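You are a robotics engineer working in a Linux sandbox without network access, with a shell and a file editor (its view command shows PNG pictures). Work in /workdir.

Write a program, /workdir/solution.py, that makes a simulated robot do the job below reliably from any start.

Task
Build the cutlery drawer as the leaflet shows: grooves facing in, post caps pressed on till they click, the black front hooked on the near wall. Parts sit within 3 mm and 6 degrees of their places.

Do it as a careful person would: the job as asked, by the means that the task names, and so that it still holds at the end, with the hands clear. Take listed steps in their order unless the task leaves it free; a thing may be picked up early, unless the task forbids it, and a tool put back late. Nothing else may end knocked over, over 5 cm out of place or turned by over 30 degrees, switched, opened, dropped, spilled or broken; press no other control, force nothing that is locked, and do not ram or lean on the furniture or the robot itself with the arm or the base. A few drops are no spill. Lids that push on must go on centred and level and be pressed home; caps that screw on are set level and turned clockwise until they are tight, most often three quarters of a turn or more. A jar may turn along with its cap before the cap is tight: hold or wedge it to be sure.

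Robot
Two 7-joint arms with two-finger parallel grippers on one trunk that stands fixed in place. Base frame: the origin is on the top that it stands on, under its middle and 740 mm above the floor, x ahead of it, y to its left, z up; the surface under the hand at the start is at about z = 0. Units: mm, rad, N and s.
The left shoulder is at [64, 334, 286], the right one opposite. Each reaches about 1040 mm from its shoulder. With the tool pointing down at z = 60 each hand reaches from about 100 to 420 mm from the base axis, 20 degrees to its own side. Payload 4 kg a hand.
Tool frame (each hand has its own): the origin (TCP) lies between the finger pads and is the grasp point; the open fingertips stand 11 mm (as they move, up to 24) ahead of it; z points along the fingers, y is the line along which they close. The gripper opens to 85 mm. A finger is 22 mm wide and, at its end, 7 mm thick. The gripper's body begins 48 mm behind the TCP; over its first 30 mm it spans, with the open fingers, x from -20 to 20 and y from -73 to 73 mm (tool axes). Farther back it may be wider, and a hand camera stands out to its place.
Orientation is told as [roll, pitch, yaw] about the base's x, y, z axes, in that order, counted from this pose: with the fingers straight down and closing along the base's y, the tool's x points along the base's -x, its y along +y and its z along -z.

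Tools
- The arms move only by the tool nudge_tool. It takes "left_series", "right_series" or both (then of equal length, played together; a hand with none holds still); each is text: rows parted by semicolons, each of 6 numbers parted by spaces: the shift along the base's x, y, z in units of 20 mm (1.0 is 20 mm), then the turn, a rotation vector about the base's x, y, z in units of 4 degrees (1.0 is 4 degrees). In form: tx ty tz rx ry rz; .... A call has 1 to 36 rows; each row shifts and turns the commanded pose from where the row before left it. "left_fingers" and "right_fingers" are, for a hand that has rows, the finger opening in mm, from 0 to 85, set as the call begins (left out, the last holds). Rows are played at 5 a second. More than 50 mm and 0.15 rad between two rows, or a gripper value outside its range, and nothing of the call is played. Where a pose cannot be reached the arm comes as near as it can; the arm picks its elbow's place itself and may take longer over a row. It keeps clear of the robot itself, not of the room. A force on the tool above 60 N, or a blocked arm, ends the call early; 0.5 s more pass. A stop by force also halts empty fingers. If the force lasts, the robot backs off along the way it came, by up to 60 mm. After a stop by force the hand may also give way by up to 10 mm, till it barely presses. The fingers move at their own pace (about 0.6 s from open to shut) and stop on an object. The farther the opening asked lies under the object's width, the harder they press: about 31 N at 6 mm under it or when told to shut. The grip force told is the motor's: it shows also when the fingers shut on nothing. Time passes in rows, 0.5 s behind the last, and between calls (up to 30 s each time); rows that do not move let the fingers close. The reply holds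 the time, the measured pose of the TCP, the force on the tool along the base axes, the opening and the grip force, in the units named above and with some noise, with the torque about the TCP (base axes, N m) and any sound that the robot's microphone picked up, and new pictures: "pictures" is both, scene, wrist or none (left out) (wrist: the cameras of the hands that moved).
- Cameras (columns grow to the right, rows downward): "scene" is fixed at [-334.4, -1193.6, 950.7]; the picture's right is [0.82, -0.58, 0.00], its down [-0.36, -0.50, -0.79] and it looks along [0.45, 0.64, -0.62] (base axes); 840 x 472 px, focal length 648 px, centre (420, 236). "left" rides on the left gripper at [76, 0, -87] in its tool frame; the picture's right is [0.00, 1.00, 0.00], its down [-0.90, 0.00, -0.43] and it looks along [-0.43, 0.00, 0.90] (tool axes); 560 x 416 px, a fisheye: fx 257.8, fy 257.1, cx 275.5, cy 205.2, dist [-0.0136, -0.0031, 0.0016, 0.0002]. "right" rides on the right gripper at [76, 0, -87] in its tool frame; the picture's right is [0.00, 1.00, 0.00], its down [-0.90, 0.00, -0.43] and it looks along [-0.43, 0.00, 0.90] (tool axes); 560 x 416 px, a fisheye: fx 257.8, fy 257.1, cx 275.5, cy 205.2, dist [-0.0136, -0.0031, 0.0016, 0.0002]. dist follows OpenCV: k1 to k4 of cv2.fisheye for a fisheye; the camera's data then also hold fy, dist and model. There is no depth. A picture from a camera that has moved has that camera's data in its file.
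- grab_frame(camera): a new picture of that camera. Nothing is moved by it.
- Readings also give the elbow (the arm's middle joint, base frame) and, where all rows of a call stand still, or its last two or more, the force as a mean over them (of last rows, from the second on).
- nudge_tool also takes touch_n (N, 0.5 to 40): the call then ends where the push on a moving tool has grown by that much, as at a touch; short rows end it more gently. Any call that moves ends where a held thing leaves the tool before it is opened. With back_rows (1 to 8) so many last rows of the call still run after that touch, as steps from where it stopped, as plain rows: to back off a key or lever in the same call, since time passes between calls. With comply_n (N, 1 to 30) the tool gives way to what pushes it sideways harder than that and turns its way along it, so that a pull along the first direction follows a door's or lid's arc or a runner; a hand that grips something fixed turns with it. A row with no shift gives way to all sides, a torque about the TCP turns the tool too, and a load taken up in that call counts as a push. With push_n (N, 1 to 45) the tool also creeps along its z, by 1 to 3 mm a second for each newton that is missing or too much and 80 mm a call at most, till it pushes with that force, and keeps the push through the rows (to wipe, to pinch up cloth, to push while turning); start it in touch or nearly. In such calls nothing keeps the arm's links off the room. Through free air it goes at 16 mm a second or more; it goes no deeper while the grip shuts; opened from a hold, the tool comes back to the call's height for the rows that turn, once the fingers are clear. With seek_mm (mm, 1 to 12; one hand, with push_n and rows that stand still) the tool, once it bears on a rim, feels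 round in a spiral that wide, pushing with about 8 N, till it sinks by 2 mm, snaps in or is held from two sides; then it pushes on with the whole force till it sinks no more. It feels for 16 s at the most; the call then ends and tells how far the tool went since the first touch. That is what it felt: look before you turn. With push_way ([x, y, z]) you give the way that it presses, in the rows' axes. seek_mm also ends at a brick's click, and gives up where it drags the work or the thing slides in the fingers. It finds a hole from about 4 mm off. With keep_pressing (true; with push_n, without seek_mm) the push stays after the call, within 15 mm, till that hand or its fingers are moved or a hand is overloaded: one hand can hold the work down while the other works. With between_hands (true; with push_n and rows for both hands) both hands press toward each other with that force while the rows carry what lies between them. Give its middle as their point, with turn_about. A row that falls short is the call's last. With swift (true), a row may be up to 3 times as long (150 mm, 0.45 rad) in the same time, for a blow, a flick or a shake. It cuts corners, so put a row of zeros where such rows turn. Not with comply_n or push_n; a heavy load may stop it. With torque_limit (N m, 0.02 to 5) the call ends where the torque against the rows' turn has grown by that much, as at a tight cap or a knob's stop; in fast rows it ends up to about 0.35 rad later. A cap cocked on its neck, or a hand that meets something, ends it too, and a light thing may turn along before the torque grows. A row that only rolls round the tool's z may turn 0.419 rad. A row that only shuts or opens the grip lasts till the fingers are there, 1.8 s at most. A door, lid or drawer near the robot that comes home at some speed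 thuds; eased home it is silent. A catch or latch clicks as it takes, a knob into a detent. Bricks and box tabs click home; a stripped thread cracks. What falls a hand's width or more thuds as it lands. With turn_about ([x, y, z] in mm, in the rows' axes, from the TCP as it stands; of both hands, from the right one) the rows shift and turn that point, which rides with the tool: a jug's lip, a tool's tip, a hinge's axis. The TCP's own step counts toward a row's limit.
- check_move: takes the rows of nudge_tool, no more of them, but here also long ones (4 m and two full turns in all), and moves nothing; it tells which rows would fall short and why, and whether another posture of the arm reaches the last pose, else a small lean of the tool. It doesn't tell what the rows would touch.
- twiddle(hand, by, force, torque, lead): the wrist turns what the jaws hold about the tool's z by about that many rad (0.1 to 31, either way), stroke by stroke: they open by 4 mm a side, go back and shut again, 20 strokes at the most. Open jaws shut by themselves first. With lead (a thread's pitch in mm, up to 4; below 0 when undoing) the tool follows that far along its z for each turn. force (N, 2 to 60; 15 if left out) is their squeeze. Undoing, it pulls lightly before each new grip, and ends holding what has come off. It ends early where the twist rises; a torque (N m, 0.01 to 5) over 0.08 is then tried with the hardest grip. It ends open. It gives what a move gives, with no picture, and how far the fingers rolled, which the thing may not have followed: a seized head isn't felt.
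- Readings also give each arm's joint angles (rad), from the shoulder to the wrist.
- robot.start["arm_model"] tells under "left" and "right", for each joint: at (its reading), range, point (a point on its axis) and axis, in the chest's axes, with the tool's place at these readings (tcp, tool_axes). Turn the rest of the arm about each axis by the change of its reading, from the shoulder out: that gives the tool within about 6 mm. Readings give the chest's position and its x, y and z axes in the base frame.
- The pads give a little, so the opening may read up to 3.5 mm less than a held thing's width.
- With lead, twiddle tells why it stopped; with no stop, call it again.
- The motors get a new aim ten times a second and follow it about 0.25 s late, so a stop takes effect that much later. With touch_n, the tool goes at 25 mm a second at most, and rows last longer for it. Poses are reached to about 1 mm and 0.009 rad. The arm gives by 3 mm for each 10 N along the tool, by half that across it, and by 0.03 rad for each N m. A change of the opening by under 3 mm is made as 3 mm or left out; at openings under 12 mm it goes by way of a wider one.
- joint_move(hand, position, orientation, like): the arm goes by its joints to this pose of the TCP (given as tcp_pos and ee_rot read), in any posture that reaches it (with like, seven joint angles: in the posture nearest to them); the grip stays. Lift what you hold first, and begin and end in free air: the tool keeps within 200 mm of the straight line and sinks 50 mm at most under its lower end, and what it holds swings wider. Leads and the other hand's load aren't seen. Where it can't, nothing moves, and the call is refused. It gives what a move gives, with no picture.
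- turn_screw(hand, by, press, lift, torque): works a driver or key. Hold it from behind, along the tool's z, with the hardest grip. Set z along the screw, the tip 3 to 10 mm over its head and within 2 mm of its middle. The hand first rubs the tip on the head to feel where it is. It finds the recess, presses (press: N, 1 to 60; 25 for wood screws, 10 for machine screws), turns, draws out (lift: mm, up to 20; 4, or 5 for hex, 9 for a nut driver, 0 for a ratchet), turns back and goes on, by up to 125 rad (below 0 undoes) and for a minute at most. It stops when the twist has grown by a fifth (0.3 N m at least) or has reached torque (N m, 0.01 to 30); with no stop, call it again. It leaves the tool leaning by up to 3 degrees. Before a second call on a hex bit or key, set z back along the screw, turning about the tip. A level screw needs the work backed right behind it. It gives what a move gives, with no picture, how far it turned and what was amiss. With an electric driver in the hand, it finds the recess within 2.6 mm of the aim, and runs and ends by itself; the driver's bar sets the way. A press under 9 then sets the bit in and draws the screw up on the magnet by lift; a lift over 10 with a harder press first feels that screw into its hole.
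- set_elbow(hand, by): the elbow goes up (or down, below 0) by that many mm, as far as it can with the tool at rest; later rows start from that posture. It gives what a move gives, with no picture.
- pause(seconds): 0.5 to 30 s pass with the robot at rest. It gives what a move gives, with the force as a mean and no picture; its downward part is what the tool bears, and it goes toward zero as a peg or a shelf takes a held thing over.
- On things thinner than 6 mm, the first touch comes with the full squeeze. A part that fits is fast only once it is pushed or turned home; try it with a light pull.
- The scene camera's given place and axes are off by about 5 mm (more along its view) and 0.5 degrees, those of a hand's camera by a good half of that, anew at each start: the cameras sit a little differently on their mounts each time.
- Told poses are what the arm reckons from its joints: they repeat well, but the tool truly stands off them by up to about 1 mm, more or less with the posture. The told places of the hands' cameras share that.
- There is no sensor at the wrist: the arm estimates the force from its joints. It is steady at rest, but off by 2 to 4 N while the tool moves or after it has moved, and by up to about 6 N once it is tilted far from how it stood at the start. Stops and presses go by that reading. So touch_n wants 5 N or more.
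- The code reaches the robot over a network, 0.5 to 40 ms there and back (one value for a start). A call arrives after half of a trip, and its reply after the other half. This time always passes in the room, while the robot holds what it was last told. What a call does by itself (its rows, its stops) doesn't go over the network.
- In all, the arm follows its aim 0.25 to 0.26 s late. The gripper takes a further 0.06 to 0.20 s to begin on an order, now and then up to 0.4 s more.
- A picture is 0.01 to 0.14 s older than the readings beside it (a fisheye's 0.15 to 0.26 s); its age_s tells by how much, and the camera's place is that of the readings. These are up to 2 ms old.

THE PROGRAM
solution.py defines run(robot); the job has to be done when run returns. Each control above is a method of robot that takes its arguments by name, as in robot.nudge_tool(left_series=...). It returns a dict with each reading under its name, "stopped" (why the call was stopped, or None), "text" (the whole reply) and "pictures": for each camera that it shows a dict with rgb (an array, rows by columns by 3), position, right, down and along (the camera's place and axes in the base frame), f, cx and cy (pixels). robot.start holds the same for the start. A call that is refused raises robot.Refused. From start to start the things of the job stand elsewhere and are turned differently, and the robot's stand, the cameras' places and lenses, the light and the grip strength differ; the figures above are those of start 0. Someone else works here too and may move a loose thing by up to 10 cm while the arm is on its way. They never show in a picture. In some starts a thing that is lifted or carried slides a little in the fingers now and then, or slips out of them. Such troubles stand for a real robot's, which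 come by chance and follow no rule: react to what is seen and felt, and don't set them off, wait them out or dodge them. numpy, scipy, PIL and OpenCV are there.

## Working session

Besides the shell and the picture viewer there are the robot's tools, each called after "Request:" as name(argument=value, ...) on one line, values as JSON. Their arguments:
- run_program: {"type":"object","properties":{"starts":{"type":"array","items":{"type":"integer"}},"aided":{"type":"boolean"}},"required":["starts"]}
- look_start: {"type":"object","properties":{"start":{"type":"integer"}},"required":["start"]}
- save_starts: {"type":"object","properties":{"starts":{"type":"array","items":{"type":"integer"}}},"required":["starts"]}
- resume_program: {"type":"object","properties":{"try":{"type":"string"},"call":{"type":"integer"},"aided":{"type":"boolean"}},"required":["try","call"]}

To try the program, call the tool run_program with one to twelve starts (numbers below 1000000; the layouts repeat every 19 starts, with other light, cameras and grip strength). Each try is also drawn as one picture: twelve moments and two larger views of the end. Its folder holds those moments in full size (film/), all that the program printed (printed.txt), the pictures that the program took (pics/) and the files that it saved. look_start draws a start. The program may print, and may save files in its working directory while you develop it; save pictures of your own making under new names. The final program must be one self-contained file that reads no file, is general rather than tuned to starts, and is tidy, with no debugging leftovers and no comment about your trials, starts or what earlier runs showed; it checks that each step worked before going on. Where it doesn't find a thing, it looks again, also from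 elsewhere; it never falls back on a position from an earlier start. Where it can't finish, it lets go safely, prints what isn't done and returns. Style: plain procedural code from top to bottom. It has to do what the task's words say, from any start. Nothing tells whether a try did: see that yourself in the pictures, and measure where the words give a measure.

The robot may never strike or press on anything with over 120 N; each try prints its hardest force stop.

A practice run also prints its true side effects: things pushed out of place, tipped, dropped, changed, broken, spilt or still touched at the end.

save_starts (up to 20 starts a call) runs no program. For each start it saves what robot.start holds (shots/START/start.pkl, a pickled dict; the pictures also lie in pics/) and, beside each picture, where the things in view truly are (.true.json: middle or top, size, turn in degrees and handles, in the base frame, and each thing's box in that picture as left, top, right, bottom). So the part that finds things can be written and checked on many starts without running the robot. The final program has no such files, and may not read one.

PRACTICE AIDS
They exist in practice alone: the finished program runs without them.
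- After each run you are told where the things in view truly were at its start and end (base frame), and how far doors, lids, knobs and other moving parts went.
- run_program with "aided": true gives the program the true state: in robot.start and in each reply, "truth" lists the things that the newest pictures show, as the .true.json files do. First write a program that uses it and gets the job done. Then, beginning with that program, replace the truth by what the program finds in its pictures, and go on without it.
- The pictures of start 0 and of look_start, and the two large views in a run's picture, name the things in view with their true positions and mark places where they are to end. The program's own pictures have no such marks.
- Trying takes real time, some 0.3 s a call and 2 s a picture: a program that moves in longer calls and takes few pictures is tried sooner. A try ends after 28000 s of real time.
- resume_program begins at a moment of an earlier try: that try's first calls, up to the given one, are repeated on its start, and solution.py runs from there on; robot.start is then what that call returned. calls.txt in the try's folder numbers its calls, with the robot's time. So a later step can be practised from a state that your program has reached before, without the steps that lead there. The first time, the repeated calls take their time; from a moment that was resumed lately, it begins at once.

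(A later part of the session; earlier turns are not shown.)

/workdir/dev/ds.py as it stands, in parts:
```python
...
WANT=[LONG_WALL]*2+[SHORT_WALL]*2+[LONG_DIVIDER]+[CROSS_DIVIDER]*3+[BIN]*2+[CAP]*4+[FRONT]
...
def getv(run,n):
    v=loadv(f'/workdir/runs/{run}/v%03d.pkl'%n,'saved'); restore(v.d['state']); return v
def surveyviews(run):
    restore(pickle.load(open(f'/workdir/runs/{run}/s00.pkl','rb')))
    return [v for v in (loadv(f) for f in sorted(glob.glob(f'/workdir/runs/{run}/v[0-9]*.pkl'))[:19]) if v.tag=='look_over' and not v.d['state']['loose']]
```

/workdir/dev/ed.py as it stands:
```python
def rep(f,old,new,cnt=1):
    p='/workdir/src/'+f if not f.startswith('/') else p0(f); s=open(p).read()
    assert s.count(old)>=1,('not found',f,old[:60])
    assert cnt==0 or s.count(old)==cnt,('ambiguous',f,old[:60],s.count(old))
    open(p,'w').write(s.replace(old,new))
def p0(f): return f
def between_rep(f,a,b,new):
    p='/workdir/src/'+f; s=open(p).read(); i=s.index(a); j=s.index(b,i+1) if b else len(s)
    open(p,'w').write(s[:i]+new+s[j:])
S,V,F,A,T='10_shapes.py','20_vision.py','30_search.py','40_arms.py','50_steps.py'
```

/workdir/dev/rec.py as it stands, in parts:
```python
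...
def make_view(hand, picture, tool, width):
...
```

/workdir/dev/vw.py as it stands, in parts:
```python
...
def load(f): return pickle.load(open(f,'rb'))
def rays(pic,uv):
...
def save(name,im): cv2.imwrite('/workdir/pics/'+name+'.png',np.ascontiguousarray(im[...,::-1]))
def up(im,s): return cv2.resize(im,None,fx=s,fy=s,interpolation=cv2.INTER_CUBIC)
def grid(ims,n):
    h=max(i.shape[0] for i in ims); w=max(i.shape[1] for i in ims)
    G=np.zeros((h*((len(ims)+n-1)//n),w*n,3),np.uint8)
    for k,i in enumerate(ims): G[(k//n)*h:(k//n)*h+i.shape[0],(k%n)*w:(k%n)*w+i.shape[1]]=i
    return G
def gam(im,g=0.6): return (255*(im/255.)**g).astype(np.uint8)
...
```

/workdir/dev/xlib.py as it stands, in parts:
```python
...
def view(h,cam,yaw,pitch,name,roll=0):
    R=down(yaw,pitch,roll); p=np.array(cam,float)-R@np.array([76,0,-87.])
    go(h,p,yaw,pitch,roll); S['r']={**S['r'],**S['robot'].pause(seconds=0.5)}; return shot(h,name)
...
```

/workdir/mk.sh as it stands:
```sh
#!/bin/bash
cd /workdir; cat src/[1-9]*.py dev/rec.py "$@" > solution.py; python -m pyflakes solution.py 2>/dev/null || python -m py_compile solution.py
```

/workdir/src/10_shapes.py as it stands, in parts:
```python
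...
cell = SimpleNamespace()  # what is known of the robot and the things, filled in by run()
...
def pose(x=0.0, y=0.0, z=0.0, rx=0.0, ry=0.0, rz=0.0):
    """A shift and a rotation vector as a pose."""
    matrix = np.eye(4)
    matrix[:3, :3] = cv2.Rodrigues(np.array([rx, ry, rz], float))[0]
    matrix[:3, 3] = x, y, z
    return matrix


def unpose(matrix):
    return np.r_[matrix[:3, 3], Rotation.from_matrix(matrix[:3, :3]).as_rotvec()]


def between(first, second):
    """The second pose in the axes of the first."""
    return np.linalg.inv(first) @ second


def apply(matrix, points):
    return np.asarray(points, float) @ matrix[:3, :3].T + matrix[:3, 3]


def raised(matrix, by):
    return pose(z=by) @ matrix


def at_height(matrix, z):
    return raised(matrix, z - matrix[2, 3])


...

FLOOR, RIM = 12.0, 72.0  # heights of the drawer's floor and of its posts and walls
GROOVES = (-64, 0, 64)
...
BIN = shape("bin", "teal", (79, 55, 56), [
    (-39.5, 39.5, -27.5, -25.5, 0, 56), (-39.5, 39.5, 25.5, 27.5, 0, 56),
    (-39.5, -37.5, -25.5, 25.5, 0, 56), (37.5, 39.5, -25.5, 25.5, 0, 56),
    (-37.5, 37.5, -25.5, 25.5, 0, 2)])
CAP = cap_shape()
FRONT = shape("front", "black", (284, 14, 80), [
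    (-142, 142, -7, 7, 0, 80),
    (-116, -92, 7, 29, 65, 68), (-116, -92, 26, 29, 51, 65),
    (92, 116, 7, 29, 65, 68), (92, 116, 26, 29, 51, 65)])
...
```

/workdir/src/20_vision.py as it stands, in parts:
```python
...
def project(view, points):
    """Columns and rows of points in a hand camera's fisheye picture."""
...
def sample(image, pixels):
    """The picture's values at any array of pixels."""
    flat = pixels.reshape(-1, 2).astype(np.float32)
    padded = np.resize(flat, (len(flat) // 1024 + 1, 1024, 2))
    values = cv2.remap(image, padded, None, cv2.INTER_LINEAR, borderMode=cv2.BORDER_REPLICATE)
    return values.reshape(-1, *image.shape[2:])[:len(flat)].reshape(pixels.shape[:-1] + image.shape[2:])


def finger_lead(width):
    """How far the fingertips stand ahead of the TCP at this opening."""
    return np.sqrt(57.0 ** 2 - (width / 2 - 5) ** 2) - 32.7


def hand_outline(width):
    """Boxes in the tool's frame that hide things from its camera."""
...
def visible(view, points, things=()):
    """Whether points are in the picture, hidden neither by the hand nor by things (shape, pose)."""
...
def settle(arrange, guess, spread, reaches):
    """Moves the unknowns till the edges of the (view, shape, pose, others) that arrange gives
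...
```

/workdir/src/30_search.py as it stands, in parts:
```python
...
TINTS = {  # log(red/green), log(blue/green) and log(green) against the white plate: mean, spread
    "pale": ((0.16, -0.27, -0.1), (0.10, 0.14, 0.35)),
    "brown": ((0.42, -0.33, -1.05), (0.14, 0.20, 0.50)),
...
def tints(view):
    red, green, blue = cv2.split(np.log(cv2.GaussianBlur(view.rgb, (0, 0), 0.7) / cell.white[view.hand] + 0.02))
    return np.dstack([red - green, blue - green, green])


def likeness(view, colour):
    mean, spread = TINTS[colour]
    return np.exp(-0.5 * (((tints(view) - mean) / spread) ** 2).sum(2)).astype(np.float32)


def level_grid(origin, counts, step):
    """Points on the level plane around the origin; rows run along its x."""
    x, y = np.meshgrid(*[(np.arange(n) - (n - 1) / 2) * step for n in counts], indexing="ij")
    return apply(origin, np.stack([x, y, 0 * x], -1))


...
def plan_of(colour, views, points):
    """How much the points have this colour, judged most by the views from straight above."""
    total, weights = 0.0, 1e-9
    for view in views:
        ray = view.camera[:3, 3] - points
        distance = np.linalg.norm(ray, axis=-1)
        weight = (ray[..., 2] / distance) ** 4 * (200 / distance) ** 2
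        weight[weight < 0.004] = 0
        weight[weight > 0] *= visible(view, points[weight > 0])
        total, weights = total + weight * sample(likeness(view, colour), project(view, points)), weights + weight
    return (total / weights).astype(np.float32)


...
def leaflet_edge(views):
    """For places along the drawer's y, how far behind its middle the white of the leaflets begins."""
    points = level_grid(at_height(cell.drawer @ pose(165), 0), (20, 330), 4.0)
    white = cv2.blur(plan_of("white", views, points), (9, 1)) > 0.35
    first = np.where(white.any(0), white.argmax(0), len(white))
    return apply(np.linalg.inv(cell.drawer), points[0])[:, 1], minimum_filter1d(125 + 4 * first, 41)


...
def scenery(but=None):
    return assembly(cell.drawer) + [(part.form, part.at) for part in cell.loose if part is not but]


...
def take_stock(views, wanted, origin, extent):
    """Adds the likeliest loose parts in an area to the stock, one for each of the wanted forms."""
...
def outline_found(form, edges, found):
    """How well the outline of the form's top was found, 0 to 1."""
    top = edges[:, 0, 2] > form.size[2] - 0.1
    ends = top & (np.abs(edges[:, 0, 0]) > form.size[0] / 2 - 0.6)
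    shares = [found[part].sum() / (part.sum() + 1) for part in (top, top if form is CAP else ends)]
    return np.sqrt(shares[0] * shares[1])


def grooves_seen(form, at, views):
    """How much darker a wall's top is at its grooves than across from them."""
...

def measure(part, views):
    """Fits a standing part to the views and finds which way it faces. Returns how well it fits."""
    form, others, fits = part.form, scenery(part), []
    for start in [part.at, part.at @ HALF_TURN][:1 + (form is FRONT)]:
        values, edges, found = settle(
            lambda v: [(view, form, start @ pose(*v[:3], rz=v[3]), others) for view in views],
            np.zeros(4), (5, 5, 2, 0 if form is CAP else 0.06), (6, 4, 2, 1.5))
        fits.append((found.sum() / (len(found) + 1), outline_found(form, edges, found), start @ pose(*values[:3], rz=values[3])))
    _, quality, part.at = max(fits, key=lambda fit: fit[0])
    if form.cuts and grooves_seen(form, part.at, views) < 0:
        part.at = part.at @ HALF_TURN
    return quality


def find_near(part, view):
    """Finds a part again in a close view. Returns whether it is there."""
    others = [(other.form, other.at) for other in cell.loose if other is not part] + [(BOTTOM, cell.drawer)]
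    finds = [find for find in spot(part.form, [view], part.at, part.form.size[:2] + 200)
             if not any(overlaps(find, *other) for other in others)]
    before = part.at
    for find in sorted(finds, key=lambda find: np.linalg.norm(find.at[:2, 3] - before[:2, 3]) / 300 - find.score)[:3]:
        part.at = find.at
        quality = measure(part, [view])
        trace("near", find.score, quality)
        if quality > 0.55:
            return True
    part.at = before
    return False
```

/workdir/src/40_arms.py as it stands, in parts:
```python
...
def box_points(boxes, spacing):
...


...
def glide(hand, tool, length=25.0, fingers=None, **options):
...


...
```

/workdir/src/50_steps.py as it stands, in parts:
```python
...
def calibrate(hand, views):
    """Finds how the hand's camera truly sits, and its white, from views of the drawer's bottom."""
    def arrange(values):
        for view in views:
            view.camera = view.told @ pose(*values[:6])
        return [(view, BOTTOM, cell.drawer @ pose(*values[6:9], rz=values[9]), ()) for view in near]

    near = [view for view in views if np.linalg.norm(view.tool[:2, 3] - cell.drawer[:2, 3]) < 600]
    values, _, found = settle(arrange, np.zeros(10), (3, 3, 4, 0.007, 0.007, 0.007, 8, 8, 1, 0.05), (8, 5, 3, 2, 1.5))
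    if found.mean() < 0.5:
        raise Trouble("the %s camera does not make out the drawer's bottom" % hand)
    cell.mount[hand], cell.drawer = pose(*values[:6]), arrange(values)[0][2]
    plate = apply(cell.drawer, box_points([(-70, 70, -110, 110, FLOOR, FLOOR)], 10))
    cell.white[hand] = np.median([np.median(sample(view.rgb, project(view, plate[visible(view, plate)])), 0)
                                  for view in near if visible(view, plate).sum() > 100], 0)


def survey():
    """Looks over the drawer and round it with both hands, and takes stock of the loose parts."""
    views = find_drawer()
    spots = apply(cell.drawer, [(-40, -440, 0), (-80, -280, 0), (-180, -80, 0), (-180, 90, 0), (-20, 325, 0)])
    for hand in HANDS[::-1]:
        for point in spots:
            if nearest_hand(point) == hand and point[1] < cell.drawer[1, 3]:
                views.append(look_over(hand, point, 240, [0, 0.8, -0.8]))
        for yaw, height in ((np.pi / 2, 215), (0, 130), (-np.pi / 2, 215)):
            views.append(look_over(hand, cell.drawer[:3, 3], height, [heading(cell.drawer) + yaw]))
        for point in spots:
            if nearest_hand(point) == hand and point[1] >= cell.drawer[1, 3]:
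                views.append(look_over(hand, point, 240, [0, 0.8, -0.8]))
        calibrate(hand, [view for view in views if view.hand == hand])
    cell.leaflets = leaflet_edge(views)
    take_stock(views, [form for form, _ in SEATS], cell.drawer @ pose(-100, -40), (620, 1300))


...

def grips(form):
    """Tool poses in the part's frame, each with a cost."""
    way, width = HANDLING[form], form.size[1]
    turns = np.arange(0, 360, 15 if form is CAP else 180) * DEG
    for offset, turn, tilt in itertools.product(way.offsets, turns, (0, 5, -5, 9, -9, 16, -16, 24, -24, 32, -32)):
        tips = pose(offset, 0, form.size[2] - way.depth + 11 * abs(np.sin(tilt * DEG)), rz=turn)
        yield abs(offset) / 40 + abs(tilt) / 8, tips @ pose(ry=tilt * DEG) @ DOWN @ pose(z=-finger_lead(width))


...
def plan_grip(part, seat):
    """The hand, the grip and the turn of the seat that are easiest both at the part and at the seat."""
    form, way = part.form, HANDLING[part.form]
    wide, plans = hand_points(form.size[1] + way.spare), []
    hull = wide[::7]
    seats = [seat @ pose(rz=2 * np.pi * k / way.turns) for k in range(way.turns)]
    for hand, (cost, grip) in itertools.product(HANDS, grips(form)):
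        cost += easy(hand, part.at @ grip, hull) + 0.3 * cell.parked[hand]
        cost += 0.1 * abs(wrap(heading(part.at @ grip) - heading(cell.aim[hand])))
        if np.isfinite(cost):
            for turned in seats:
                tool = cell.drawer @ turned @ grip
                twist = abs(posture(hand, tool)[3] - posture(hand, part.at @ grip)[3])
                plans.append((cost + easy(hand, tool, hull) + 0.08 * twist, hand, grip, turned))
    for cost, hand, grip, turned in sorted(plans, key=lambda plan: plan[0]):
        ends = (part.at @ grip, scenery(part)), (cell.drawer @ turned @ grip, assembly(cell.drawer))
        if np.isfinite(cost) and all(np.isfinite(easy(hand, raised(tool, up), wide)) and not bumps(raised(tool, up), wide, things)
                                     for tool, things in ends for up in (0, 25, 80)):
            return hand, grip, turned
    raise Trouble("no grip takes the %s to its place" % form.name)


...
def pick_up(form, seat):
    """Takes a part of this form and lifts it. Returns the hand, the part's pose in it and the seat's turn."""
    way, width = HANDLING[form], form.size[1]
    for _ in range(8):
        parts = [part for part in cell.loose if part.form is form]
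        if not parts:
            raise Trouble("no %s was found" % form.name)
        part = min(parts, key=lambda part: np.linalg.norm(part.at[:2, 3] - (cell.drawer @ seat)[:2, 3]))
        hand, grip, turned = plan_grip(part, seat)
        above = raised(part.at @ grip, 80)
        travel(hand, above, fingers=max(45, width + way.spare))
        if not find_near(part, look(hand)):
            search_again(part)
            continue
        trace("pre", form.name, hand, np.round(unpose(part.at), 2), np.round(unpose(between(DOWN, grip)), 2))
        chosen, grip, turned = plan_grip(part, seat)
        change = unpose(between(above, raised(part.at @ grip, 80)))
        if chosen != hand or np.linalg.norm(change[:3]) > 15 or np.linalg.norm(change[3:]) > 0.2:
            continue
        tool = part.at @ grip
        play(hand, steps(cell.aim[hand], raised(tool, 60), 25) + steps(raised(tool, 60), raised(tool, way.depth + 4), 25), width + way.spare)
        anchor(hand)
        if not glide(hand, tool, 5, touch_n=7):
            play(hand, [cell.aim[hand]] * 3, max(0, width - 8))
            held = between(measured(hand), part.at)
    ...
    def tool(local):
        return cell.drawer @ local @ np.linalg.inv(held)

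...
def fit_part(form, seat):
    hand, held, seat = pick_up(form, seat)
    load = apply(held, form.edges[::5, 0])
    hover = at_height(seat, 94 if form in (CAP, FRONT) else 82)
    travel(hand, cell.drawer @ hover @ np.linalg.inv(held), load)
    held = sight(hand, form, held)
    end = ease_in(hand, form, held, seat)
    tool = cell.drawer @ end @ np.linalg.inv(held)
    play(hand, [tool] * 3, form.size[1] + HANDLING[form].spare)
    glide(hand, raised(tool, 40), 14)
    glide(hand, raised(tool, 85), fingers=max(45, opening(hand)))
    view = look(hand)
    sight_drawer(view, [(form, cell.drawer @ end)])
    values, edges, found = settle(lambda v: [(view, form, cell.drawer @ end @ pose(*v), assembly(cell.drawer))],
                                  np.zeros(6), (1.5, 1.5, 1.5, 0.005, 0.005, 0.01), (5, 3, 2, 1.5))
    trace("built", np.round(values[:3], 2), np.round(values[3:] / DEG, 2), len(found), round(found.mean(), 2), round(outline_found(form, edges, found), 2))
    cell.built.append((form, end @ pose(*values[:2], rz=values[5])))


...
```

View /workdir/pics/a.png

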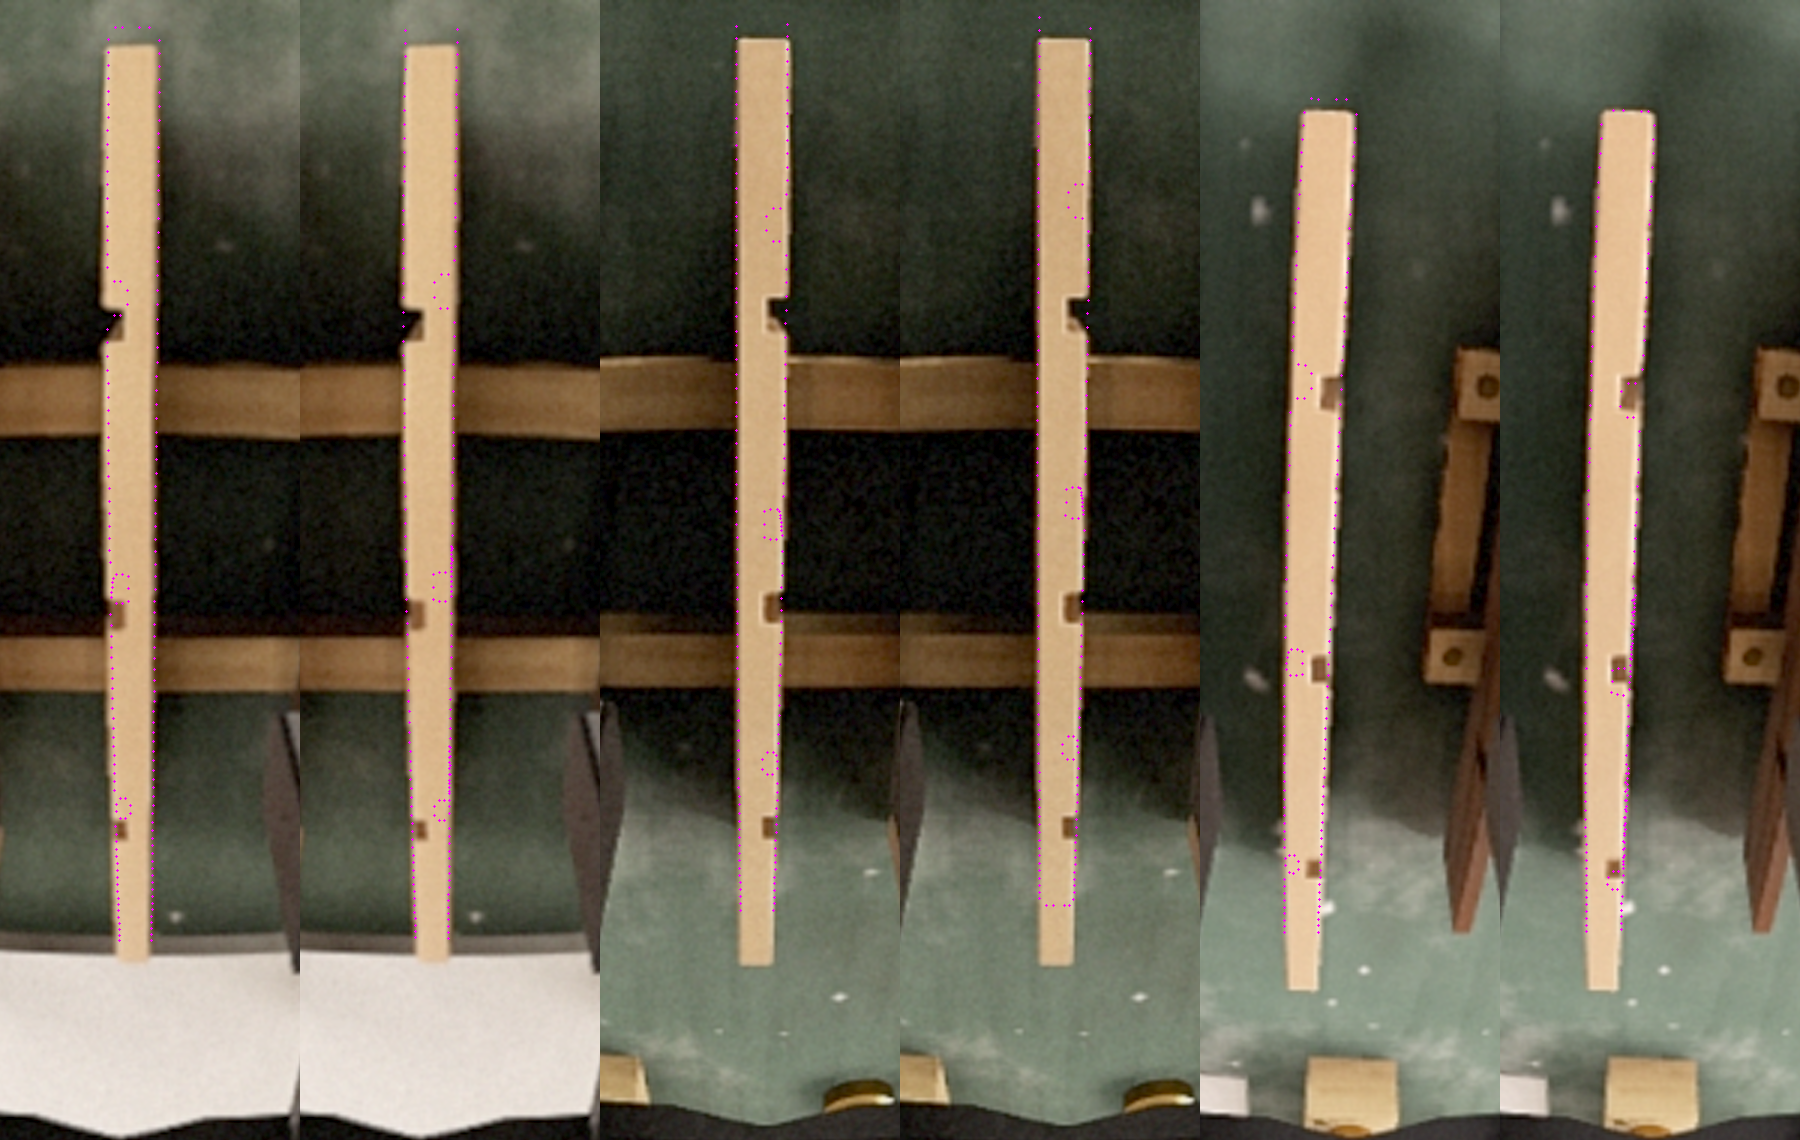

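```bash
cd /workdir && python - <<'E'
exec(open('/workdir/dev/ed.py').read())
between_rep(V,"def hand_outline","def make_view",'''def hand_outline(width):
    """Boxes in the tool's frame that hide things from its camera."""
    boxes, lead, half = [(-22, 22, -42, 42, -200, -56)], finger_lead(width), width / 2
    for side in (-1, 1):
        boxes.append((-12.5, 12.5, *sorted(side * (half + np.array([-0.3, 12]))), -30, lead + 2))
        boxes.append((-21, 21, *sorted(side * (half + np.array([-0.6, 30]))), -45, lead - 35))
        boxes.append((-21, 21, *sorted(side * np.array([min(half, 5 + half / 2) - 0.6, 90])), -110, -36))
    return np.array(boxes, float)


''')
E
cat > /tmp/b.py <<'E'
exec(open('/workdir/dev/ds.py').read())
import vw
def mask(v):
    u,w=np.meshgrid(np.arange(560),np.arange(416)); p=dict(cx=v.centre[0],cy=v.centre[1],f=v.focal[0],fy=v.focal[1],dist=v.bend[:4][::-1],right=v.camera[:3,0],down=v.camera[:3,1],along=v.camera[:3,2])
    d=vw.rays(p,np.stack([u,w],-1)).reshape(-1,3); m=visible(v,v.camera[:3,3]+400*d).reshape(416,560).astype(np.uint8)
    im=gam(v.u8,0.5).copy(); im[(m-cv2.erode(m,np.ones((3,3))))>0]=(255,0,255); return up(im[200:],2)
ims=[mask(getv('010_start0',14)),mask(getv('010_start1',14)),mask(getv('010_start16',15))]
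for n in ('h2','h5','h7'):
    d=pickle.load(open(f'/workdir/runs/006_start1/{n}.pkl','rb')); pic=d['pic']; print(d.keys())
    told=np.eye(4); told[:3]=np.array([pic[k] for k in ('right','down','along','position')]).T
    c=np.eye(4); c[:3,:3]=np.array([[0,1,0],[-.9026,0,-.4305],[-.4305,0,.9026]]).T; c[:3,3]=(76,0,-87)
    cell.mount['left']=pickle.load(open('/workdir/dev/mounts.pkl','rb'))['009_start1','left']
    v=make_view('left',pic,told@np.linalg.inv(c),10); v.u8=pic['rgb']; ims.append(mask(v))
save('a',grid(ims,2))
E
python /tmp/b.py
```

```text
dict_keys(['pic', 'r'])
dict_keys(['pic', 'r'])
dict_keys(['pic', 'r'])
```

View /workdir/pics/a.png

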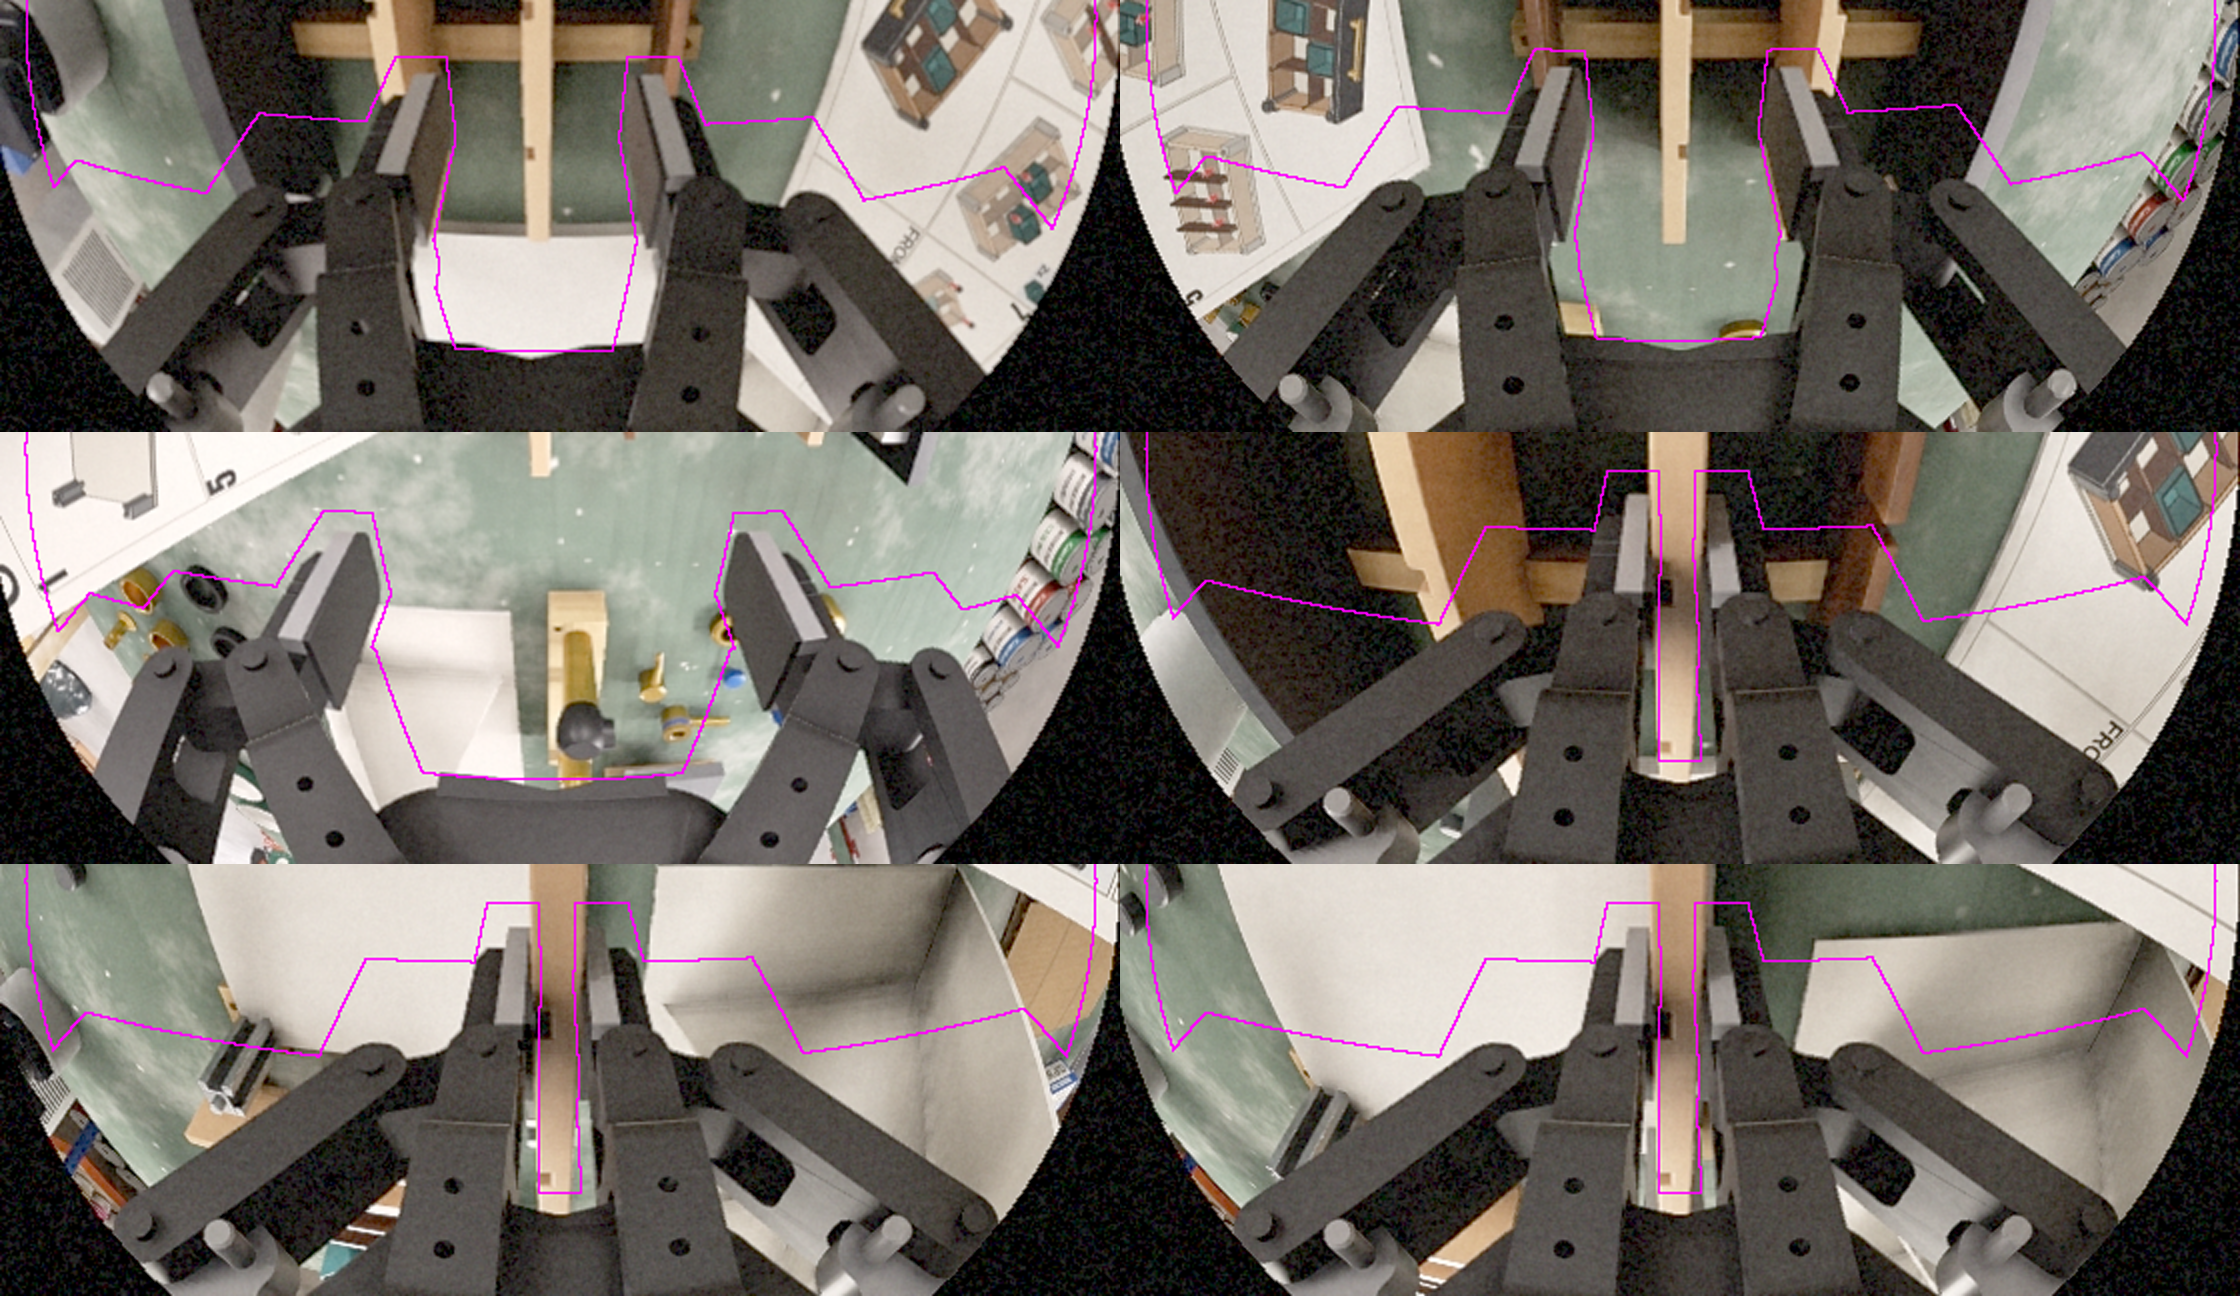

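```bash
cd /workdir && python - <<'E'
exec(open('/workdir/dev/ed.py').read())
rep(V,'''        boxes.append((-21, 21, *sorted(side * (half + np.array([-0.6, 30]))), -45, lead - 35))
        boxes.append((-21, 21, *sorted(side * np.array([min(half, 5 + half / 2) - 0.6, 90])), -110, -36))
''','''        boxes.append((-21, 21, *sorted(side * (half + np.array([-0.6, 14]))), -45, lead - 41))
        boxes.append((-21, 21, *sorted(side * np.array([min(half, 5 + half / 2) - 0.6, half + 14])), -110, -38))
        boxes.append((-10, 10, *sorted(side * np.array([half + 10, 90])), -110, lead - 47))
''')
rep(F,"total, weights = 0.0, 1e-9","total, weights = 0.4e-6, 1e-6  # what no view shows stays undecided")
rep(F,"(6, 4, 2, 1.5))","(8, 5, 3, 2, 1.5))")
rep(F,'''    white = cv2.blur(plan_of("white", views, points), (9, 1)) > 0.35''','''    white = cv2.blur(plan_of("white", views, points), (9, 1)) > 0.35''')
rep(T,"above = raised(part.at @ grip, 80)","above = raised(part.at @ grip, viewing_height(form))")
rep(T,"between(above, raised(part.at @ grip, 80))","between(above, raised(part.at @ grip, viewing_height(form)))")
rep(T,"for up in (0, 25, 80))","for up in (0, 25, viewing_height(form)))")
rep(T,"def grips(form):",'''def viewing_height(form):
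    """How far above its grip the hand has all of a part in view."""
    return 65 + form.size[0] / 6


def grips(form):''')
rep(T,"glide(hand, raised(tool, 85), fingers","glide(hand, raised(tool, viewing_height(form)), fingers")
E
cat > /tmp/b.py <<'E'
exec(open('/workdir/dev/ds.py').read())
for r in ('010_start0','010_start1','010_start16'):
    v=getv(r,14); p=min(cell.loose,key=lambda p:np.linalg.norm(p.at[:2,3]-v.tool[:2,3])); t0=time.time()
    print(np.round(p.at[:3,3],1),find_near(p,v),np.round(unpose(p.at),2),time.time()-t0)
    V=surveyviews(r); cell.loose=[]; take_stock(V,WANT,cell.drawer@pose(-100,-40),(620,1300))
    print([(p.form.name[:6],round(float(p.score),2),*np.round(p.at[:2,3]).astype(int).tolist()) for p in cell.loose])
E
python /tmp/b.py; ./mk.sh
```

```text
# near 0.68 0.88
[346.   43.9   4.6] True [345.28  45.68   4.78   0.     0.     1.57] 0.3612639904022217
[('long w', 0.73, 291, 44), ('long w', 0.73, 346, 44), ('cross ', 0.71, 261, -613), ('short ', 0.69, 261, -524), ('bin', 0.67, 317, -759), ('short ', 0.64, 261, -482), ('post c', 0.64, 127, -200), ('post c', 0.63, 185, -137), ('post c', 0.62, 170, -264), ('cross ', 0.59, 260, -657), ('post c', 0.54, 159, -422), ('long d', 0.5, 401, 44), ('front', 0.48, 216, 45), ('cross ', 0.47, 261, -569), ('bin', 0.44, 405, -543)]
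# near 0.7 0.65
[395.7 496.9   3.7] True [395.53 494.47   4.03   0.     0.     1.57] 0.3041534423828125
[('long w', 0.75, 340, 497), ('long w', 0.72, 396, 497), ('short ', 0.7, 310, -31), ('post c', 0.69, 224, 171), ('cross ', 0.68, 311, -162), ('post c', 0.68, 188, 219), ('post c', 0.67, 161, 148), ('post c', 0.67, 220, 274), ('short ', 0.66, 310, -74), ('front', 0.61, 266, 497), ('cross ', 0.6, 310, -206), ('bin', 0.57, 442, -242), ('cross ', 0.57, 311, -118), ('long d', 0.54, 451, 497), ('bin', 0.46, 274, -301)]
# near 0.79 0.62
[493.5 505.2  -0. ] True [504.33 518.22   4.86   0.     0.     1.6 ] 0.3197898864746094
[('post c', 0.74, 199, 129), ('post c', 0.74, 168, 183), ('post c', 0.73, 171, 246), ('cross ', 0.71, 310, -163), ('short ', 0.7, 310, -32), ('short ', 0.68, 311, -75), ('front', 0.59, 266, 495), ('bin', 0.55, 448, -202), ('long d', 0.55, 450, 495), ('post c', 0.55, 258, 31), ('cross ', 0.52, 309, -207), ('cross ', 0.5, 310, -119), ('bin', 0.44, 466, -97), ('long w', 0.44, 340, 495), ('long w', 0.3, 488, 494)]
```

```bash
cd /workdir && cat > /tmp/b.py <<'E'
exec(open('/workdir/dev/ds.py').read())
V=surveyviews('010_start16'); print([(v.n,v.hand,np.round(v.tool[:3,3])) for v in V]); print(cell.white)
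ims=[]
for v in (V[1],V[-1]):
    ims+= [v.u8, cv2.cvtColor((255*likeness(v,'pale')).astype(np.uint8),cv2.COLOR_GRAY2RGB)]
pts=level_grid(pose(400,450,62),(208,280),2.0); pl=plan_of('pale',V,pts)
ims.append(up(cv2.cvtColor((255*pl).astype(np.uint8),cv2.COLOR_GRAY2RGB)[::-1,::-1].copy(),2))
v=V[-1]; P=apply(pose(505,517,60,rz=np.pi/2),box_points([(-100,100,-2,-2,0,0)],40)); print(sample(tints(v).astype(np.float32),project(v,P))[::4],sample(v.rgb,project(v,P))[::4])
save('a',grid(ims,3))
E
python /tmp/b.py
```

```text
[(1, 'right', array([ 340., -249.,  400.])), (2, 'left', array([340., 251., 400.])), (3, 'right', array([ 326., -271.,  240.])), (4, 'right', array([ 286., -110.,  240.])), (5, 'right', array([392., 144., 216.])), (6, 'right', array([366., 169., 130.])), (7, 'right', array([390., 194., 214.])), (8, 'left', array([194.,  70., 240.])), (9, 'left', array([390., 145., 215.])), (10, 'left', array([364., 169., 130.])), (11, 'left', array([389., 194., 215.])), (12, 'left', array([193., 277., 240.])), (13, 'left', array([353., 512., 240.]))]
{'right': array([223.19238, 220.45776, 216.42212], dtype=float32), 'left': array([221.54688, 205.3125 , 194.33594], dtype=float32)}
[[ 0.06156866 -0.27776083  0.09308395]
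 [ 0.0710545  -0.26102203  0.08591455]
 [ 0.0501471  -0.21645485  0.08381872]
 [-0.00034539 -0.19662225 -0.04070211]
 [ 0.06672197 -0.2713292   0.08883661]
 [ 0.0678032  -0.2567174   0.08572759]
 [ 0.03924993 -0.2103639  -0.00407583]] [[253.9043  221.09375 157.57227]
 [255.      219.2539  158.33789]
 [255.      226.21875 172.04492]
 [218.14844 200.36719 156.58594]
 [254.31055 219.29492 157.14844]
 [255.      219.38867 157.99023]
 [243.64062 217.      168.54688]]
```

View /workdir/pics/a.png

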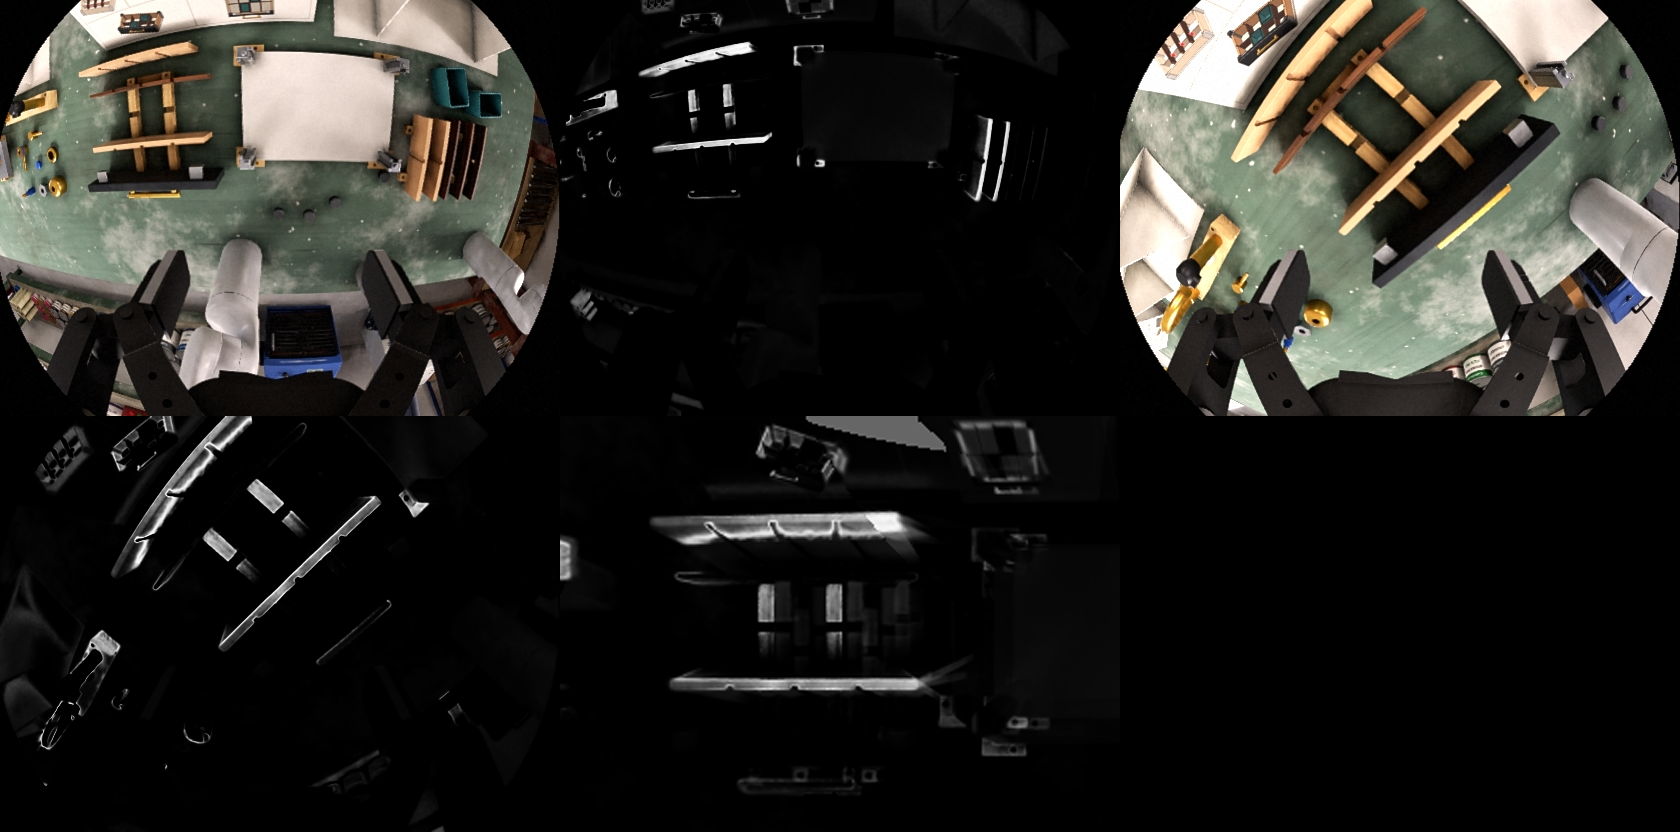

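```bash
cd /workdir && python - <<'E'
exec(open('/workdir/dev/ed.py').read())
rep(F,'"pale": ((0.16, -0.27, -0.1), (0.10, 0.14, 0.35))','"pale": ((0.13, -0.27, 0.0), (0.15, 0.13, 0.35))')
between_rep(F,"def measure(","def find_near",'''def measure(part, views):
    """Fits a standing part to the views and finds which way it faces. Returns how well it fits."""
    form, others, fits = part.form, scenery(part), []
    for turn, foot in itertools.product((0, np.pi) if form is FRONT or form.cuts else (0,), (0, RACK)):
        start = at_height(part.at, foot) @ pose(rz=turn)
        values, edges, found = settle(
            lambda v: [(view, form, start @ pose(*v[:3], rz=v[3]), others) for view in views],
            np.zeros(4), (5, 5, 0.7, 0 if form is CAP else 0.06), (8, 5, 3, 2, 1.5))
        at, quality = start @ pose(*values[:3], rz=values[3]), outline_found(form, edges, found)
        right_way = not form.cuts or grooves_seen(form, at, views) > 0
        fits.append((right_way + quality + 2 * found.sum() / (len(found) + 1), quality, at))
    _, quality, part.at = max(fits, key=lambda fit: fit[0])
    return quality


''')
rep(F,"(0, RACK)):","(0,) if form in (BIN, CAP) else (0, RACK)):")
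rep(F,'''    for turn, foot in itertools.product((0, np.pi) if form is FRONT or form.cuts else (0,), (0,) if form in (BIN, CAP) else (0, RACK)):
''','''    turns = (0, np.pi) if form is FRONT or form.cuts else (0,)
    for turn, foot in itertools.product(turns, (0,) if form in (BIN, CAP) else (0, RACK)):
''')
rep(S,"FLOOR, RIM = 12.0, 72.0  # heights of the drawer's floor and of its posts and walls","RACK, FLOOR, RIM = 4.0, 12.0, 72.0  # heights of the racks' slots, the drawer's floor and its posts")
rep(T,"[(-40, -440, 0), (-80, -280, 0), (-180, -80, 0), (-180, 90, 0), (-20, 325, 0)]","[(0, -440, 0), (-110, -290, 0), (-180, -80, 0), (-180, 90, 0), (-90, 325, 0), (50, 325, 0)]")
rep(T,"[0, 0.8, -0.8]","[0]",2)
E
cat > /tmp/b.py <<'E'
exec(open('/workdir/dev/ds.py').read())
for r in ('010_start0','010_start1','010_start16'):
    v=getv(r,14); p=min(cell.loose,key=lambda p:np.linalg.norm(p.at[:2,3]-v.tool[:2,3])); t0=time.time()
    print(np.round(p.at[:3,3],1),find_near(p,v),np.round(unpose(p.at),2),time.time()-t0)
V=surveyviews(r); cell.loose=[]; take_stock(V,WANT,cell.drawer@pose(-100,-40),(620,1300))
print([(p.form.name[:6],round(float(p.score),2),*np.round(p.at[:2,3]).astype(int).tolist()) for p in cell.loose])
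E
python /tmp/b.py; ./mk.sh
```

```text
# near 0.57 0.88
[346.   43.9   4.6] True [345.27  45.64   4.59   0.     0.     1.57] 0.3780364990234375
# near 0.59 0.65
[395.7 496.9   3.7] True [395.53 494.45   4.04   0.     0.     1.57] 0.3637268543243408
# near 0.73 0.94
[493.5 505.2  -0. ] True [504.56 517.4    0.69   0.     0.     1.6 ] 0.36842942237854004
[('post c', 0.74, 199, 129), ('post c', 0.74, 167, 183), ('post c', 0.73, 171, 246), ('cross ', 0.71, 310, -163), ('short ', 0.64, 310, -32), ('short ', 0.63, 311, -75), ('long w', 0.62, 340, 496), ('front', 0.59, 266, 495), ('bin', 0.55, 448, -202), ('long d', 0.55, 450, 495), ('post c', 0.55, 258, 31), ('cross ', 0.52, 309, -207), ('cross ', 0.5, 310, -119), ('bin', 0.44, 466, -97), ('long w', 0.36, 505, 518)]
```

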